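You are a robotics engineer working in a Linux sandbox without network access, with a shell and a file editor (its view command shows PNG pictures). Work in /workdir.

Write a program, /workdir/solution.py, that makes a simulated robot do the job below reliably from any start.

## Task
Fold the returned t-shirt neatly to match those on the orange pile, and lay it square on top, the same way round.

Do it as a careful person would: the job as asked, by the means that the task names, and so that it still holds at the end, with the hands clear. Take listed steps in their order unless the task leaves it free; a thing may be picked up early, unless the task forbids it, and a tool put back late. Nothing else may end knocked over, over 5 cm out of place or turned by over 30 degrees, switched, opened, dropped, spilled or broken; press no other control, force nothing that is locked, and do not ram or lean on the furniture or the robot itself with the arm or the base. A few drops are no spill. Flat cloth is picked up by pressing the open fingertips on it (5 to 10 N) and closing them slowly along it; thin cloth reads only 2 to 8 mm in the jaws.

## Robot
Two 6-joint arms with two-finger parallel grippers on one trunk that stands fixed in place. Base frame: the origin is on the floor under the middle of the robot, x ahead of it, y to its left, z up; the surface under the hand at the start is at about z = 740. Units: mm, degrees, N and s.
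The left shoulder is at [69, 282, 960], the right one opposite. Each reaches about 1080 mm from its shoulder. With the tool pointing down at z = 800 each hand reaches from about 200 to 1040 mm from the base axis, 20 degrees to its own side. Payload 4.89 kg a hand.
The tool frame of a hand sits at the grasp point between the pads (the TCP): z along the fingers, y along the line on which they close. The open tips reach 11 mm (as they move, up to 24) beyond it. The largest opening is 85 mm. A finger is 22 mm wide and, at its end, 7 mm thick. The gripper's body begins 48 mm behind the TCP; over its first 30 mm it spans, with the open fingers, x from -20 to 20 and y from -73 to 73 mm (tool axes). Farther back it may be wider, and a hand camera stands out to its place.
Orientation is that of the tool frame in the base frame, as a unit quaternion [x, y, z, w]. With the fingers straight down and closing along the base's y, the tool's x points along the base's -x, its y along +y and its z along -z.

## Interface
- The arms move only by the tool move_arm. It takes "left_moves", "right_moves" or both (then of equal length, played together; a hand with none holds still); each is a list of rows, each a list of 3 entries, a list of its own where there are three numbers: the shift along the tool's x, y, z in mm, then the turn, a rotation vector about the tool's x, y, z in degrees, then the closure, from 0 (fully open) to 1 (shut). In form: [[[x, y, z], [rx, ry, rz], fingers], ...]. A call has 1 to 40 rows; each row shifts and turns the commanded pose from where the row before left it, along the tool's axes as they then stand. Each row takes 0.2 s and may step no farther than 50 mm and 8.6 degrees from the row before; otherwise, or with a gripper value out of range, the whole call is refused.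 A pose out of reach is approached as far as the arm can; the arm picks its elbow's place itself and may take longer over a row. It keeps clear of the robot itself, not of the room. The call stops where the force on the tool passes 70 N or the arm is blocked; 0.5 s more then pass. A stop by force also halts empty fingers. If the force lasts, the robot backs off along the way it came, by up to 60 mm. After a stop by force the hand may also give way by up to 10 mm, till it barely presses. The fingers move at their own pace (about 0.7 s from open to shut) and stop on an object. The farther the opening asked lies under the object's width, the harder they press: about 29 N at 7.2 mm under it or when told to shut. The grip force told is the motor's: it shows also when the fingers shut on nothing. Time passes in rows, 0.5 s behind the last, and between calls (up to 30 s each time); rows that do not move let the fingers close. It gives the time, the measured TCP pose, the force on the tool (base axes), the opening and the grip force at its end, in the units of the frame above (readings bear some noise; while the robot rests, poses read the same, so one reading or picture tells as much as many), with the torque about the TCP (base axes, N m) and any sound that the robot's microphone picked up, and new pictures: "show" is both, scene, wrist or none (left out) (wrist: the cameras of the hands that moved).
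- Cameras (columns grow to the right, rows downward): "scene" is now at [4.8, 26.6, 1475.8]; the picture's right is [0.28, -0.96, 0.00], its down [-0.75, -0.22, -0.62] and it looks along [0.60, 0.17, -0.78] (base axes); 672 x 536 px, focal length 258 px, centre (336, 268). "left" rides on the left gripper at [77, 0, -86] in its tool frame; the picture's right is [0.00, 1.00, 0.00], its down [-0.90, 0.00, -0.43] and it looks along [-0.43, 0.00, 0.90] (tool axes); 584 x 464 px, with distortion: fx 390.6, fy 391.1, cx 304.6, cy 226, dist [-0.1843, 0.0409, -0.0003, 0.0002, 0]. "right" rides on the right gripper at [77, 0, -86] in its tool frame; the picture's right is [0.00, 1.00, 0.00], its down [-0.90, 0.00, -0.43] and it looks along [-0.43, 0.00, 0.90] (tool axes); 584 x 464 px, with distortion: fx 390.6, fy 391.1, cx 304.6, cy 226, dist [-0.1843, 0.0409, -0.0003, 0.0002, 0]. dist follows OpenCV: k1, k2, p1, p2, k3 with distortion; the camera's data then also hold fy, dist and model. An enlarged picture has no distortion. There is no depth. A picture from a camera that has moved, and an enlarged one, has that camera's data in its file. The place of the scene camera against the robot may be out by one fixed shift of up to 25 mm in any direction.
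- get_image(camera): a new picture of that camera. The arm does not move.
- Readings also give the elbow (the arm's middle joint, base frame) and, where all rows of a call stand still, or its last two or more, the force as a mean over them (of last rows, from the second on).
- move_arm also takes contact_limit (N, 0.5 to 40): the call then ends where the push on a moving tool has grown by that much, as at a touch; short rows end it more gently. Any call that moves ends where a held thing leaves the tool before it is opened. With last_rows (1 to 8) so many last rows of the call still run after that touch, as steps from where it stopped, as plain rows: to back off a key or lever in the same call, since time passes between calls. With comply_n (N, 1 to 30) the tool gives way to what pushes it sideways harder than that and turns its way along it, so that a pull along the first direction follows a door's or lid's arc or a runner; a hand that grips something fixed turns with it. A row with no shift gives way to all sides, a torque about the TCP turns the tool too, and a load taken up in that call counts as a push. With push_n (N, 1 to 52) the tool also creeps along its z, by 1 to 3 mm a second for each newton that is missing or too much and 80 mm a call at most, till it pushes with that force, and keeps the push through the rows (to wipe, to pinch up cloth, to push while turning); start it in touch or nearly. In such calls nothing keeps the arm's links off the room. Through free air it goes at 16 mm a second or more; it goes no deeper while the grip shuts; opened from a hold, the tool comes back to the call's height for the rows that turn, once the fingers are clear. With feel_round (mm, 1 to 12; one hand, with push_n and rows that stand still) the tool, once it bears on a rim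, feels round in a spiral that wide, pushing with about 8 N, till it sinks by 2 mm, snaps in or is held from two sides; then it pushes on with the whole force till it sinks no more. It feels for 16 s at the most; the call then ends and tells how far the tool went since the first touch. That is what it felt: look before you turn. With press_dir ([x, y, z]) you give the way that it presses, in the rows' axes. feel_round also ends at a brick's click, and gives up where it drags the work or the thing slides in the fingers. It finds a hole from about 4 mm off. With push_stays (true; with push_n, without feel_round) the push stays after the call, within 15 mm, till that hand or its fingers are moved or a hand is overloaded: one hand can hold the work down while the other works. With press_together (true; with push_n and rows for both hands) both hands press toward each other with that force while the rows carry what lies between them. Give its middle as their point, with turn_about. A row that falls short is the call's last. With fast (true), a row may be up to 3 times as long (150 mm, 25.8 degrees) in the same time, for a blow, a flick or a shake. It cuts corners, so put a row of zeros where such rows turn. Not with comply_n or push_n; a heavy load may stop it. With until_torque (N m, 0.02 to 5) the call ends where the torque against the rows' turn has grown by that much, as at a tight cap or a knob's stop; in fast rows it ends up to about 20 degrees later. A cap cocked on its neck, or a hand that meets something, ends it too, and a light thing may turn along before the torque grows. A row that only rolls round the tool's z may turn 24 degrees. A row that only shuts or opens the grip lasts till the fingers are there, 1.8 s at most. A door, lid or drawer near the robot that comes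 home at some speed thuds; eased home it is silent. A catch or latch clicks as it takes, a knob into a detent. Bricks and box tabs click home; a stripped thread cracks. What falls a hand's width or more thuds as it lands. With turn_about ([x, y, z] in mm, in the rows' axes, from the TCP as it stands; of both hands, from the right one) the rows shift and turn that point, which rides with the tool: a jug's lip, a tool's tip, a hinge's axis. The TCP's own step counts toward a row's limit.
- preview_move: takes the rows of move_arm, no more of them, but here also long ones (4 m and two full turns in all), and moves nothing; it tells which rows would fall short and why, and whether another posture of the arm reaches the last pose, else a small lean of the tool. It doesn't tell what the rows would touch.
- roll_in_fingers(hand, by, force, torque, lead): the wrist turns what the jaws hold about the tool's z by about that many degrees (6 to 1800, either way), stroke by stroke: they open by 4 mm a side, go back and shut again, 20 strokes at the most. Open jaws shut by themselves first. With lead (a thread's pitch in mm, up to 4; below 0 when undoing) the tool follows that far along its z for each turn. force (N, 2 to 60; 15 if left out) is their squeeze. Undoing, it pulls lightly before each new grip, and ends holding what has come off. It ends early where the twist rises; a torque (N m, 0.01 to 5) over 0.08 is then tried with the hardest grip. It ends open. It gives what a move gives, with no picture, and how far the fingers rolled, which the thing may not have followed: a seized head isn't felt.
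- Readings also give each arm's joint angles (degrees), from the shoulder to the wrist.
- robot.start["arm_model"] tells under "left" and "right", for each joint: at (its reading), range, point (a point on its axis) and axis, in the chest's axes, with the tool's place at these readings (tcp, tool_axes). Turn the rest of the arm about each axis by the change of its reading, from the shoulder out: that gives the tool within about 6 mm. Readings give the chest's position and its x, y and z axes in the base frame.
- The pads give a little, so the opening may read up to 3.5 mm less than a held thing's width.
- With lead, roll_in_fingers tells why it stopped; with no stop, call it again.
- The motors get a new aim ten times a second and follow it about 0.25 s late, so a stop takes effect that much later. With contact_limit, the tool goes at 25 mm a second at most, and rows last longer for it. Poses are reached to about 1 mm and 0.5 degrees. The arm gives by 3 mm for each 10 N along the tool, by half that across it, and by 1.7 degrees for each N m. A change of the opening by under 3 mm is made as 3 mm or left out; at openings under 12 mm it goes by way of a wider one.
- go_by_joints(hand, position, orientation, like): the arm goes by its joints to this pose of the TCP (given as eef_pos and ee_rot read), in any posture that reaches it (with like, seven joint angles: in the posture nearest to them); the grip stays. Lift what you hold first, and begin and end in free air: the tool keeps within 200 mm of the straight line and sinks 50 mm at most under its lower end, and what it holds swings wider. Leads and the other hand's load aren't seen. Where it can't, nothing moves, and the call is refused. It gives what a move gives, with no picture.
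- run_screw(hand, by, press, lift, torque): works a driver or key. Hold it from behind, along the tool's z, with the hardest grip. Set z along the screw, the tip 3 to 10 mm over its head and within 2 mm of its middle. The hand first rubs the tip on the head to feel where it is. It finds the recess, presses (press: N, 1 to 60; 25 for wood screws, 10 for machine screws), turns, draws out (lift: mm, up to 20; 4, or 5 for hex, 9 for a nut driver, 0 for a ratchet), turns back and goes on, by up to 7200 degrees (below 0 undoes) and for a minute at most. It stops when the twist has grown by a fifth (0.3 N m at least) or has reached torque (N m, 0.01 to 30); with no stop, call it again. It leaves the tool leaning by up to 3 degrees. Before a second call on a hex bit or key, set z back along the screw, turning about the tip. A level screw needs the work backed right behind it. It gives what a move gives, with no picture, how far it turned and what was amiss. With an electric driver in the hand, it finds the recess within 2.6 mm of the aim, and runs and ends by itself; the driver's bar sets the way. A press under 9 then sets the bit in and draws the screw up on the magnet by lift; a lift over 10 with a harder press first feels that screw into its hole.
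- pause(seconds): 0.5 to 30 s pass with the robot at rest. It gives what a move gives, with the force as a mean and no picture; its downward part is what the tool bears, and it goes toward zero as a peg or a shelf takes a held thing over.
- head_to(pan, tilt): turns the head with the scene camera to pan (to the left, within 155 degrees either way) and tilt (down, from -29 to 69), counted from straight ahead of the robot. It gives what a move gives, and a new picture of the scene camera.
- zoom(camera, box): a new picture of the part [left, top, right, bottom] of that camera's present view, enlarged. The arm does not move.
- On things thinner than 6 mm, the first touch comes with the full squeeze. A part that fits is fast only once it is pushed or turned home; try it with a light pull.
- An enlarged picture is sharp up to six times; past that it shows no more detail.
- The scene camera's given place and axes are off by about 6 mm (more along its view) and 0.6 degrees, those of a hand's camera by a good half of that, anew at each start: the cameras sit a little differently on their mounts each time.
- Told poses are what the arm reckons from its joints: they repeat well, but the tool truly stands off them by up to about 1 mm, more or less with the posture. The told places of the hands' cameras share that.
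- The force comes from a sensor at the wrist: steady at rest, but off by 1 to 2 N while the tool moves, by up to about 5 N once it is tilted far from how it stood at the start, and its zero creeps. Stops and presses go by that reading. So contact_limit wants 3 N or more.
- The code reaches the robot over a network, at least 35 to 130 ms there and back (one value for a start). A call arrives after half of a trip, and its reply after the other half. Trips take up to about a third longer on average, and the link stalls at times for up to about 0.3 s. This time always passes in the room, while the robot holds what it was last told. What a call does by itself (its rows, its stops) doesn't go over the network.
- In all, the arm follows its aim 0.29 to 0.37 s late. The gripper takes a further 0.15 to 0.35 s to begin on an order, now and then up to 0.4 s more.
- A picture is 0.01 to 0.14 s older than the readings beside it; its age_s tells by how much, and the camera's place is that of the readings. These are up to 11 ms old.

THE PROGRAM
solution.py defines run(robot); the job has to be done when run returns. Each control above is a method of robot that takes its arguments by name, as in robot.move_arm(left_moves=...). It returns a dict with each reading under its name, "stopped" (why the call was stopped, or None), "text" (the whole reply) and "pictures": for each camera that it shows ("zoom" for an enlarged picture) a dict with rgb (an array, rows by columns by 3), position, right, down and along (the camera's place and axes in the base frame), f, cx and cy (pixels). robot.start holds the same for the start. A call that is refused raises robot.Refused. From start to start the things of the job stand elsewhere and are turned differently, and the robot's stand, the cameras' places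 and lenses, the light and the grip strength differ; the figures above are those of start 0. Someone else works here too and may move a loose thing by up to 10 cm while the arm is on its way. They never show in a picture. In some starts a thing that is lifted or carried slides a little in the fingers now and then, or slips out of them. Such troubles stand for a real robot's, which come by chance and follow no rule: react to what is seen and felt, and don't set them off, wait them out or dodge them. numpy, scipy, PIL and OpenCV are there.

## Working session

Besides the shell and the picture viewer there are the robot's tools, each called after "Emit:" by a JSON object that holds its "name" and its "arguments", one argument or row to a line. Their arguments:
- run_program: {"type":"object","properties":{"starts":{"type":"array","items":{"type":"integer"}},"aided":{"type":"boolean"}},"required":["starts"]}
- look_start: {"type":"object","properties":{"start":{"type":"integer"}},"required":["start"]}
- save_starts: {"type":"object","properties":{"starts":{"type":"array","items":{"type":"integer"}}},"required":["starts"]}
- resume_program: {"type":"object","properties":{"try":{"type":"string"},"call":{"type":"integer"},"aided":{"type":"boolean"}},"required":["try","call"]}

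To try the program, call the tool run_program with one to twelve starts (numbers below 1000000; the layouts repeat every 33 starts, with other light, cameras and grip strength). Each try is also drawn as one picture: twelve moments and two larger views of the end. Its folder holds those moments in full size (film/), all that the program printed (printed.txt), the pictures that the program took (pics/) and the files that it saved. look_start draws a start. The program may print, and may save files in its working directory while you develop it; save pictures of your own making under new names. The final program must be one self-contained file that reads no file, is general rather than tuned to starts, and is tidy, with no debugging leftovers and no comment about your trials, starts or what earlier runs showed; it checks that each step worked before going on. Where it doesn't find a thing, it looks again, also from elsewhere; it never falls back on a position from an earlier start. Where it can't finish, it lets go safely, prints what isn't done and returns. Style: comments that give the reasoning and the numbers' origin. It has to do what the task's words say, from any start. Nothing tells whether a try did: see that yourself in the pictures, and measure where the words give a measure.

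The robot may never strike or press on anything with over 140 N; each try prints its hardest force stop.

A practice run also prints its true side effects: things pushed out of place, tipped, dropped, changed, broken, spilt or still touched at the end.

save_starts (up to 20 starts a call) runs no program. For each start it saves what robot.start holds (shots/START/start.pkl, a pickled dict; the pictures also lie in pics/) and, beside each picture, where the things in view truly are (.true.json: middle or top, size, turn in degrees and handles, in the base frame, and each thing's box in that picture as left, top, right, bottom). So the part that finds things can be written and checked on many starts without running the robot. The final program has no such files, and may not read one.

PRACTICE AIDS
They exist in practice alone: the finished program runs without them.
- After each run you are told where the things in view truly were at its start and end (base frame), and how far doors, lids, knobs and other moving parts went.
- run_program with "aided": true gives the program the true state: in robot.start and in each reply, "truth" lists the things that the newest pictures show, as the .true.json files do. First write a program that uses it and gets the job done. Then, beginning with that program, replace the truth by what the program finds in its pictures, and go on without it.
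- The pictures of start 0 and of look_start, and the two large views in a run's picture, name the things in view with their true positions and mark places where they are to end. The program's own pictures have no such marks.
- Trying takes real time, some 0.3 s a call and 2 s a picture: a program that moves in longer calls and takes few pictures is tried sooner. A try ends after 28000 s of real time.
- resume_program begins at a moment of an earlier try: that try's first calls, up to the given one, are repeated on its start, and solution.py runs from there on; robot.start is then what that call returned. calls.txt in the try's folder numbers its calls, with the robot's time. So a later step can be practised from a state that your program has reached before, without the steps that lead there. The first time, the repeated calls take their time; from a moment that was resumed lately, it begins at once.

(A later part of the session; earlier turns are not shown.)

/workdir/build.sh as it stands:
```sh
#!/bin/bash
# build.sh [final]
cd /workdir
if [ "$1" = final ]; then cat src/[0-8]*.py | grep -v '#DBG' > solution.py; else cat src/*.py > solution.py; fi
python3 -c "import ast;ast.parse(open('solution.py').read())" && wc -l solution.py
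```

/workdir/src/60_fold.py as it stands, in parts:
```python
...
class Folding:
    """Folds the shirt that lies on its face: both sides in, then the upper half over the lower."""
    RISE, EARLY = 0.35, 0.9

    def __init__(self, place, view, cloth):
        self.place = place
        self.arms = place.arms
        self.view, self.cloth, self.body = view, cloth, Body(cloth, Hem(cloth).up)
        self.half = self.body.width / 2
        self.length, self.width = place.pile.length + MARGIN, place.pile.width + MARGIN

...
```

View /workdir/out/a.png

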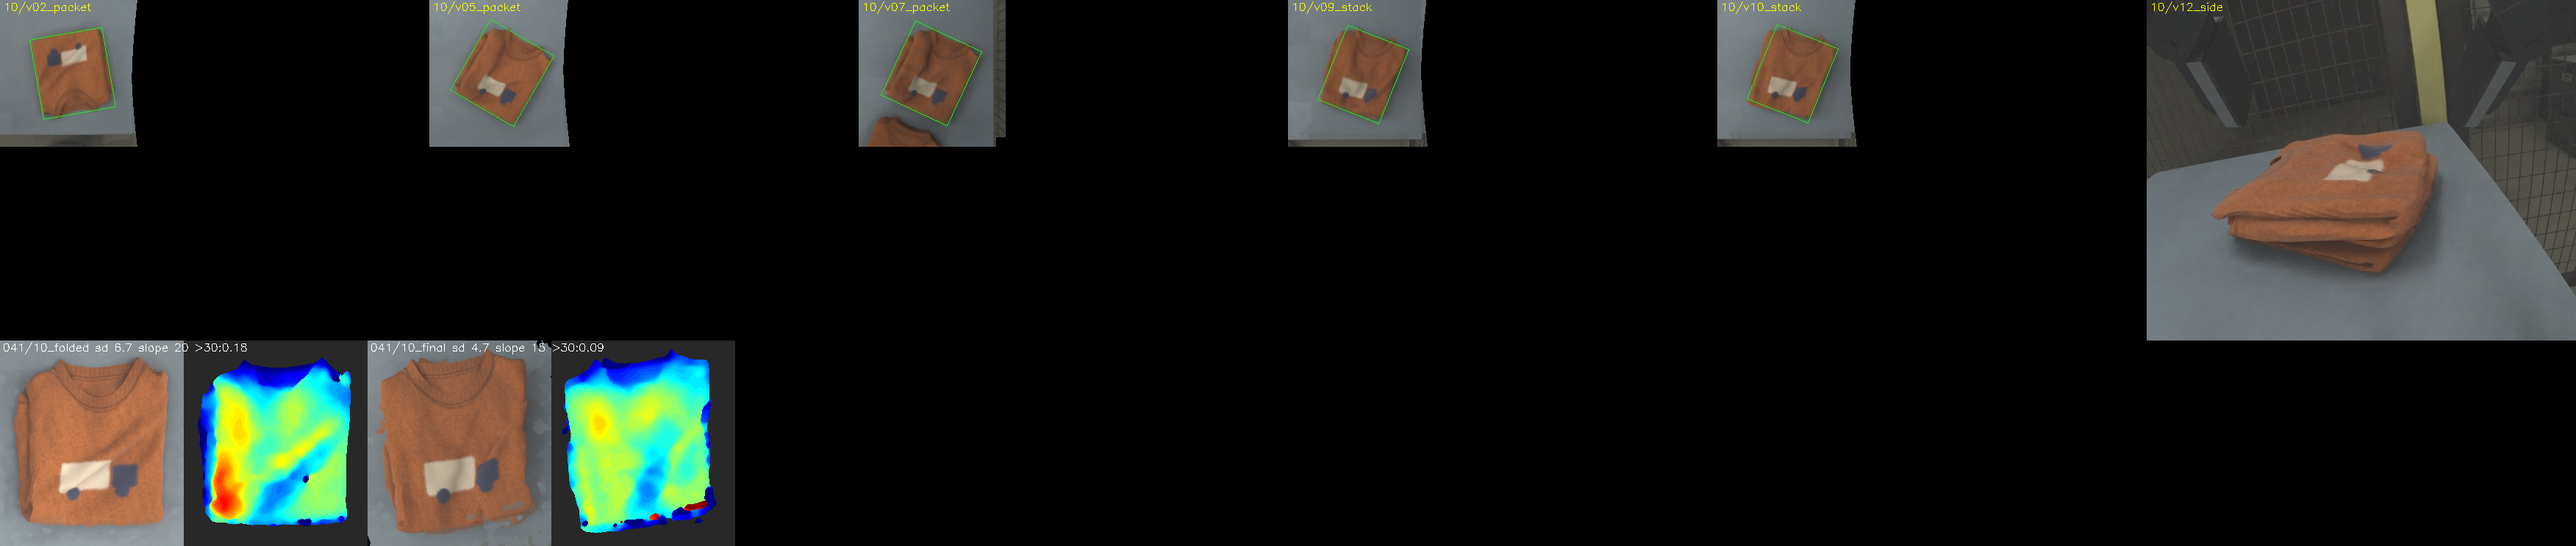

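View /workdir/runs/041_start10/film.png

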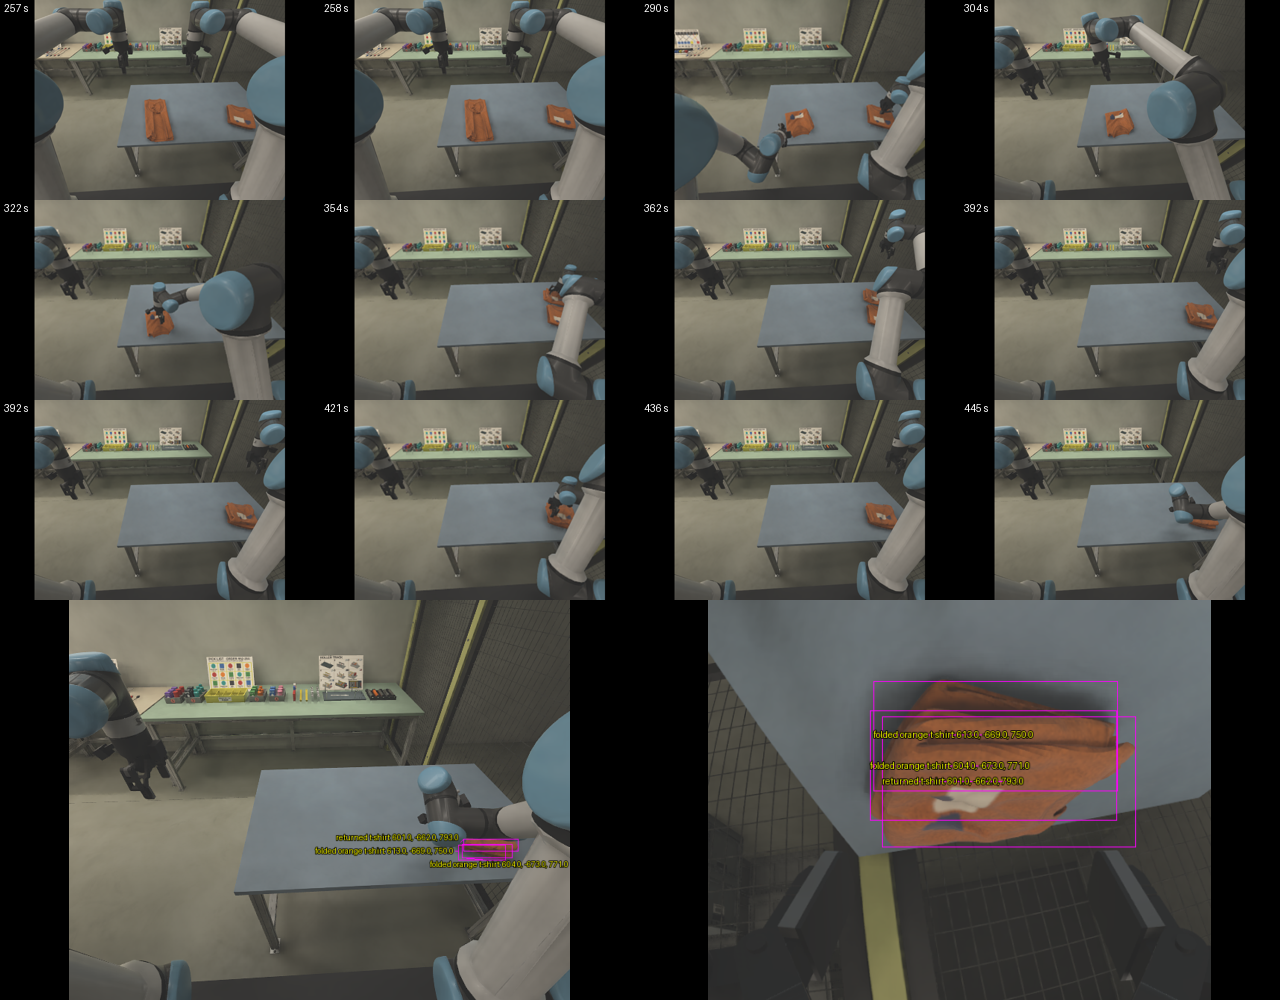

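```bash
cd /workdir; ls runs/041_start10 runs/041_start10/film; cat shots/10/*scene.true.json 2>/dev/null | head -80 || ls shots/10
```

```text
runs/041_start10:
calls.txt
calls_log.txt
film
film.png
log.txt
pics
place.pkl
printed.txt
r03_folded.npz
r03_folded.pkl
r11_final.npz
r11_final.pkl
solution.py
v01_pile.jpg
v02_packet.jpg
v02_packet.pkl
v04_pile.jpg
v05_packet.jpg
v05_packet.pkl
v06_pile.jpg
v07_packet.jpg
v07_packet.pkl
v08_pile.jpg
v09_stack.jpg
v09_stack.pkl
v10_stack.jpg
v10_stack.pkl
v12_side.jpg

runs/041_start10/film:
00_257s.png
01_258s.png
02_290s.png
03_304s.png
04_322s.png
05_354s.png
06_362s.png
07_392s.png
08_392s.png
09_421s.png
10_436s.png
11_445s.png
```

```bash
cd /workdir; sed -i 's/RISE, EARLY = 0.35, 0.9/RISE, EARLY = 0.48, -0.5/' src/60_fold.py; cat > src/95_opt.py <<'E'
OPTIONS = {"from": "029", "lenient": True}
def resumed(place):
    pass
E
./build.sh
```

```text
1475 solution.py
```

Emit:
{"name": "run_program", "arguments": {
  "starts": [0,1,2,3,7,9,12,15,17,19,24,27],
  "aided": true
}}

```text
start 0: the program ran to its end; ended at 575 s after 316 calls; force stops 0; side effects: none; picture: runs/042_start0/film.png
truly, at the start (base frame, mm): returned t-shirt middle [566.0, 115.0, 762.0], its own corners (two of the hem, then the upper outer ends) [[526.0, 138.0, 741.0], [559.0, 101.0, 762.0], [488.0, 187.0, 743.0], [530.0, 43.0, 741.0]], the middle of its top edge [672.0, 186.0, 744.0], 24% lying open
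truly, at the end (base frame, mm): returned t-shirt middle [699.0, -438.0, 791.0], its own corners (two of the hem, then the upper outer ends) [[766.0, -390.0, 791.0], [800.0, -453.0, 790.0], [711.0, -391.0, 799.0], [667.0, -366.0, 785.0]], the middle of its top edge [785.0, -361.0, 783.0], 31% lying open; folded orange t-shirt middle [703.0, -441.0, 771.0], turned -58.0 degrees; folded orange t-shirt middle [709.0, -436.0, 750.0], turned -61.0 degrees
Trying again: the cloth could not be pinched.
The shirt is folded and lies square on the pile.

start 1: the program ran to its end; ended at 1585 s after 860 calls; force stops 0; side effects: none; picture: runs/042_start1/film.png
truly, at the start (base frame, mm): returned t-shirt middle [812.0, 62.0, 762.0], its own corners (two of the hem, then the upper outer ends) [[766.0, 68.0, 741.0], [810.0, 46.0, 762.0], [712.0, 100.0, 743.0], [804.0, -18.0, 741.0]], the middle of its top edge [883.0, 167.0, 744.0], 24% lying open
truly, at the end (base frame, mm): returned t-shirt middle [1079.0, -534.0, 753.0], its own corners (two of the hem, then the upper outer ends) [[1145.0, -504.0, 747.0], [1175.0, -551.0, 749.0], [1093.0, -491.0, 756.0], [1125.0, -484.0, 750.0]], the middle of its top edge [1189.0, -526.0, 742.0], 27% lying open; folded orange t-shirt middle [840.0, -588.0, 771.0], turned -78.0 degrees; folded orange t-shirt middle [850.0, -576.0, 750.0], turned -81.0 degrees
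Setback: a move was cut short: a hand fell short of its aim.
Setback: a place is out of reach.
Setback: a place is out of reach.
Setback: the hem corners did not come free.
Setback: a place is out of reach.
Setback: a place is out of reach.
Not done: the shirt is not neatly folded on the pile, because a place is out of reach.

start 2: the program ran to its end; ended at 432 s after 235 calls; force stops 0; side effects: none; picture: runs/042_start2/film.png
truly, at the start (base frame, mm): returned t-shirt middle [757.0, 44.0, 762.0], its own corners (two of the hem, then the upper outer ends) [[719.0, 72.0, 741.0], [747.0, 31.0, 762.0], [687.0, 125.0, 743.0], [711.0, -23.0, 741.0]], the middle of its top edge [870.0, 102.0, 744.0], 24% lying open; folded orange t-shirt middle [779.0, -575.0, 771.0], turned -80.0 degrees; folded orange t-shirt middle [790.0, -563.0, 750.0], turned -83.0 degrees
truly, at the end (base frame, mm): returned t-shirt middle [786.0, -573.0, 792.0], its own corners (two of the hem, then the upper outer ends) [[869.0, -525.0, 798.0], [874.0, -623.0, 792.0], [829.0, -524.0, 791.0], [758.0, -559.0, 794.0]], the middle of its top edge [889.0, -557.0, 787.0], 28% lying open; folded orange t-shirt middle [777.0, -576.0, 771.0], turned -80.0 degrees; folded orange t-shirt middle [788.0, -564.0, 750.0], turned -83.0 degrees
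The shirt is folded and lies square on the pile.

start 3: the program ran to its end; ended at 434 s after 239 calls; force stops 0; side effects: none; picture: runs/042_start3/film.png
truly, at the start (base frame, mm): returned t-shirt middle [587.0, -184.0, 762.0], its own corners (two of the hem, then the upper outer ends) [[543.0, -171.0, 741.0], [582.0, -199.0, 762.0], [495.0, -130.0, 743.0], [566.0, -262.0, 741.0]], the middle of its top edge [675.0, -93.0, 744.0], 24% lying open; folded orange t-shirt middle [598.0, -839.0, 771.0], turned -100.0 degrees; folded orange t-shirt middle [608.0, -842.0, 750.0], turned -103.0 degrees
truly, at the end (base frame, mm): returned t-shirt middle [592.0, -848.0, 793.0], its own corners (two of the hem, then the upper outer ends) [[680.0, -836.0, 791.0], [673.0, -883.0, 794.0], [633.0, -827.0, 805.0], [611.0, -829.0, 788.0]], the middle of its top edge [685.0, -909.0, 783.0], 28% lying open; folded orange t-shirt middle [597.0, -839.0, 771.0], turned -100.0 degrees; folded orange t-shirt middle [607.0, -841.0, 750.0], turned -103.0 degrees
The shirt is folded and lies square on the pile.

start 7: the program ran to its end; ended at 427 s after 235 calls; force stops 0; side effects: none; picture: runs/042_start7/film.png
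truly, at the start (base frame, mm): returned t-shirt middle [663.0, 44.0, 762.0], its own corners (two of the hem, then the upper outer ends) [[623.0, 68.0, 741.0], [655.0, 31.0, 762.0], [586.0, 118.0, 743.0], [624.0, -27.0, 741.0]], the middle of its top edge [770.0, 112.0, 744.0], 24% lying open; folded orange t-shirt middle [695.0, -441.0, 771.0], turned -62.0 degrees; folded orange t-shirt middle [701.0, -436.0, 750.0], turned -64.0 degrees
truly, at the end (base frame, mm): returned t-shirt middle [703.0, -440.0, 793.0], its own corners (two of the hem, then the upper outer ends) [[778.0, -381.0, 792.0], [803.0, -442.0, 789.0], [717.0, -379.0, 799.0], [678.0, -436.0, 788.0]], the middle of its top edge [799.0, -390.0, 777.0], 28% lying open; folded orange t-shirt middle [694.0, -446.0, 771.0], turned -62.0 degrees; folded orange t-shirt middle [700.0, -440.0, 750.0], turned -64.0 degrees
The shirt is folded and lies square on the pile.

start 9: the program ran to its end; ended at 435 s after 235 calls; force stops 0; side effects: none; picture: runs/042_start9/film.png
truly, at the start (base frame, mm): returned t-shirt middle [567.0, -223.0, 762.0], its own corners (two of the hem, then the upper outer ends) [[521.0, -218.0, 741.0], [565.0, -239.0, 762.0], [466.0, -187.0, 743.0], [561.0, -304.0, 741.0]], the middle of its top edge [637.0, -117.0, 744.0], 24% lying open
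truly, at the end (base frame, mm): returned t-shirt middle [585.0, -898.0, 793.0], its own corners (two of the hem, then the upper outer ends) [[656.0, -843.0, 802.0], [674.0, -871.0, 791.0], [597.0, -844.0, 794.0], [601.0, -931.0, 790.0]], the middle of its top edge [679.0, -864.0, 789.0], 25% lying open; folded orange t-shirt middle [583.0, -898.0, 771.0], turned -63.0 degrees; folded orange t-shirt middle [589.0, -893.0, 750.0], turned -65.0 degrees
The shirt is folded and lies square on the pile.

start 12: the program ran to its end; ended at 641 s after 351 calls; force stops 0; side effects: none; picture: runs/042_start12/film.png
truly, at the start (base frame, mm): returned t-shirt middle [844.0, -78.0, 762.0], its own corners (two of the hem, then the upper outer ends) [[885.0, -99.0, 741.0], [851.0, -64.0, 762.0], [925.0, -147.0, 743.0], [878.0, -4.0, 741.0]], the middle of its top edge [741.0, -152.0, 744.0], 24% lying open
truly, at the end (base frame, mm): returned t-shirt middle [743.0, 562.0, 793.0], its own corners (two of the hem, then the upper outer ends) [[670.0, 533.0, 791.0], [650.0, 570.0, 789.0], [731.0, 507.0, 797.0], [744.0, 530.0, 790.0]], the middle of its top edge [634.0, 524.0, 783.0], 28% lying open; folded orange t-shirt middle [735.0, 566.0, 771.0], turned 102.0 degrees; folded orange t-shirt middle [725.0, 554.0, 750.0], turned 100.0 degrees
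Setback: the open shirt does not lie true.
The shirt is folded and lies square on the pile.

start 15: the program ran to its end; ended at 483 s after 261 calls; force stops 0; side effects: none; picture: runs/042_start15/film.png
truly, at the start (base frame, mm): returned t-shirt middle [828.0, -218.0, 762.0], its own corners (two of the hem, then the upper outer ends) [[875.0, -219.0, 741.0], [828.0, -202.0, 762.0], [932.0, -244.0, 743.0], [827.0, -137.0, 741.0]], the middle of its top edge [769.0, -330.0, 744.0], 24% lying open
truly, at the end (base frame, mm): returned t-shirt middle [861.0, 470.0, 793.0], its own corners (two of the hem, then the upper outer ends) [[777.0, 447.0, 793.0], [799.0, 505.0, 794.0], [792.0, 436.0, 798.0], [839.0, 464.0, 786.0]], the middle of its top edge [751.0, 487.0, 783.0], 27% lying open
The shirt is folded and lies square on the pile.

start 17: the program ran to its end; ended at 1885 s after 1047 calls; force stops 0; side effects: none; picture: runs/042_start17/film.png
truly, at the start (base frame, mm): returned t-shirt middle [548.0, -36.0, 762.0], its own corners (two of the hem, then the upper outer ends) [[504.0, -22.0, 741.0], [543.0, -51.0, 762.0], [455.0, 18.0, 743.0], [527.0, -114.0, 741.0]], the middle of its top edge [635.0, 56.0, 744.0], 24% lying open
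truly, at the end (base frame, mm): returned t-shirt middle [672.0, 9.0, 746.0], its own corners (two of the hem, then the upper outer ends) [[789.0, -179.0, 757.0], [549.0, -222.0, 751.0], [535.0, 8.0, 742.0], [761.0, 173.0, 757.0]], the middle of its top edge [648.0, 199.0, 742.0], 75% lying open; folded orange t-shirt middle [554.0, -693.0, 771.0], turned -59.0 degrees; folded orange t-shirt middle [561.0, -687.0, 750.0], turned -62.0 degrees
Trying again: the cloth could not be pinched.
Setback: a move was cut short: a hand fell short of its aim.
Setback: the hem corners did not come free.
Setback: a move was cut short: a hand fell short of its aim.
Setback: a move was cut short: a hand fell short of its aim.
Setback: a move was cut short: a hand fell short of its aim.
Setback: the hem corners did not come free.
Not done: the shirt is not neatly folded on the pile, because the hem corners did not come free.

start 19: the program ran to its end; ended at 449 s after 253 calls; force stops 0; side effects: none; picture: runs/042_start19/film.png
truly, at the start (base frame, mm): returned t-shirt middle [573.0, -41.0, 762.0], its own corners (two of the hem, then the upper outer ends) [[527.0, -38.0, 741.0], [572.0, -57.0, 762.0], [470.0, -10.0, 743.0], [571.0, -122.0, 741.0]], the middle of its top edge [636.0, 69.0, 744.0], 24% lying open; folded orange t-shirt middle [504.0, -644.0, 771.0], turned -121.0 degrees; folded orange t-shirt middle [512.0, -641.0, 750.0], turned -124.0 degrees
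truly, at the end (base frame, mm): returned t-shirt middle [494.0, -645.0, 792.0], its own corners (two of the hem, then the upper outer ends) [[576.0, -650.0, 791.0], [550.0, -685.0, 789.0], [555.0, -619.0, 795.0], [538.0, -663.0, 788.0]], the middle of its top edge [571.0, -735.0, 783.0], 29% lying open; folded orange t-shirt middle [504.0, -643.0, 771.0], turned -121.0 degrees; folded orange t-shirt middle [512.0, -641.0, 750.0], turned -124.0 degrees
Trying again: the cloth could not be pinched.
The shirt is folded and lies square on the pile.

start 24: the program ran to its end; ended at 431 s after 243 calls; force stops 0; side effects: none; picture: runs/042_start24/film.png
truly, at the start (base frame, mm): returned t-shirt middle [662.0, 83.0, 762.0], its own corners (two of the hem, then the upper outer ends) [[618.0, 97.0, 741.0], [657.0, 67.0, 762.0], [570.0, 137.0, 743.0], [640.0, 5.0, 741.0]], the middle of its top edge [751.0, 173.0, 744.0], 24% lying open
truly, at the end (base frame, mm): returned t-shirt middle [551.0, -515.0, 792.0], its own corners (two of the hem, then the upper outer ends) [[624.0, -454.0, 791.0], [621.0, -505.0, 792.0], [594.0, -478.0, 792.0], [599.0, -536.0, 791.0]], the middle of its top edge [656.0, -508.0, 783.0], 29% lying open; folded orange t-shirt middle [546.0, -513.0, 771.0], turned -72.0 degrees; folded orange t-shirt middle [557.0, -501.0, 750.0], turned -75.0 degrees
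The shirt is folded and lies square on the pile.

start 27: the program ran to its end; ended at 2091 s after 1119 calls; force stops 0; side effects: none; picture: runs/042_start27/film.png
truly, at the start (base frame, mm): returned t-shirt middle [660.0, -48.0, 762.0], its own corners (two of the hem, then the upper outer ends) [[617.0, -32.0, 741.0], [655.0, -63.0, 762.0], [570.0, 10.0, 743.0], [636.0, -125.0, 741.0]], the middle of its top edge [752.0, 40.0, 744.0], 24% lying open
truly, at the end (base frame, mm): returned t-shirt middle [690.0, 31.0, 765.0], its own corners (two of the hem, then the upper outer ends) [[709.0, 63.0, 742.0], [633.0, -16.0, 747.0], [704.0, -26.0, 760.0], [690.0, -16.0, 767.0]], the middle of its top edge [619.0, -51.0, 748.0], 23% lying open; folded orange t-shirt middle [566.0, -701.0, 771.0], turned -66.0 degrees; folded orange t-shirt middle [574.0, -695.0, 750.0], turned -68.0 degrees
Setback: the hem corners did not come free.
Setback: a move was cut short: a hand fell short of its aim.
Setback: the hem corners did not come free.
Setback: a move was cut short: a hand fell short of its aim.
Setback: a move was cut short: a hand fell short of its aim.
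Setback: a move was cut short: a hand fell short of its aim.
Not done: the shirt is not neatly folded on the pile, because a move was cut short: a hand fell short of its aim.
```

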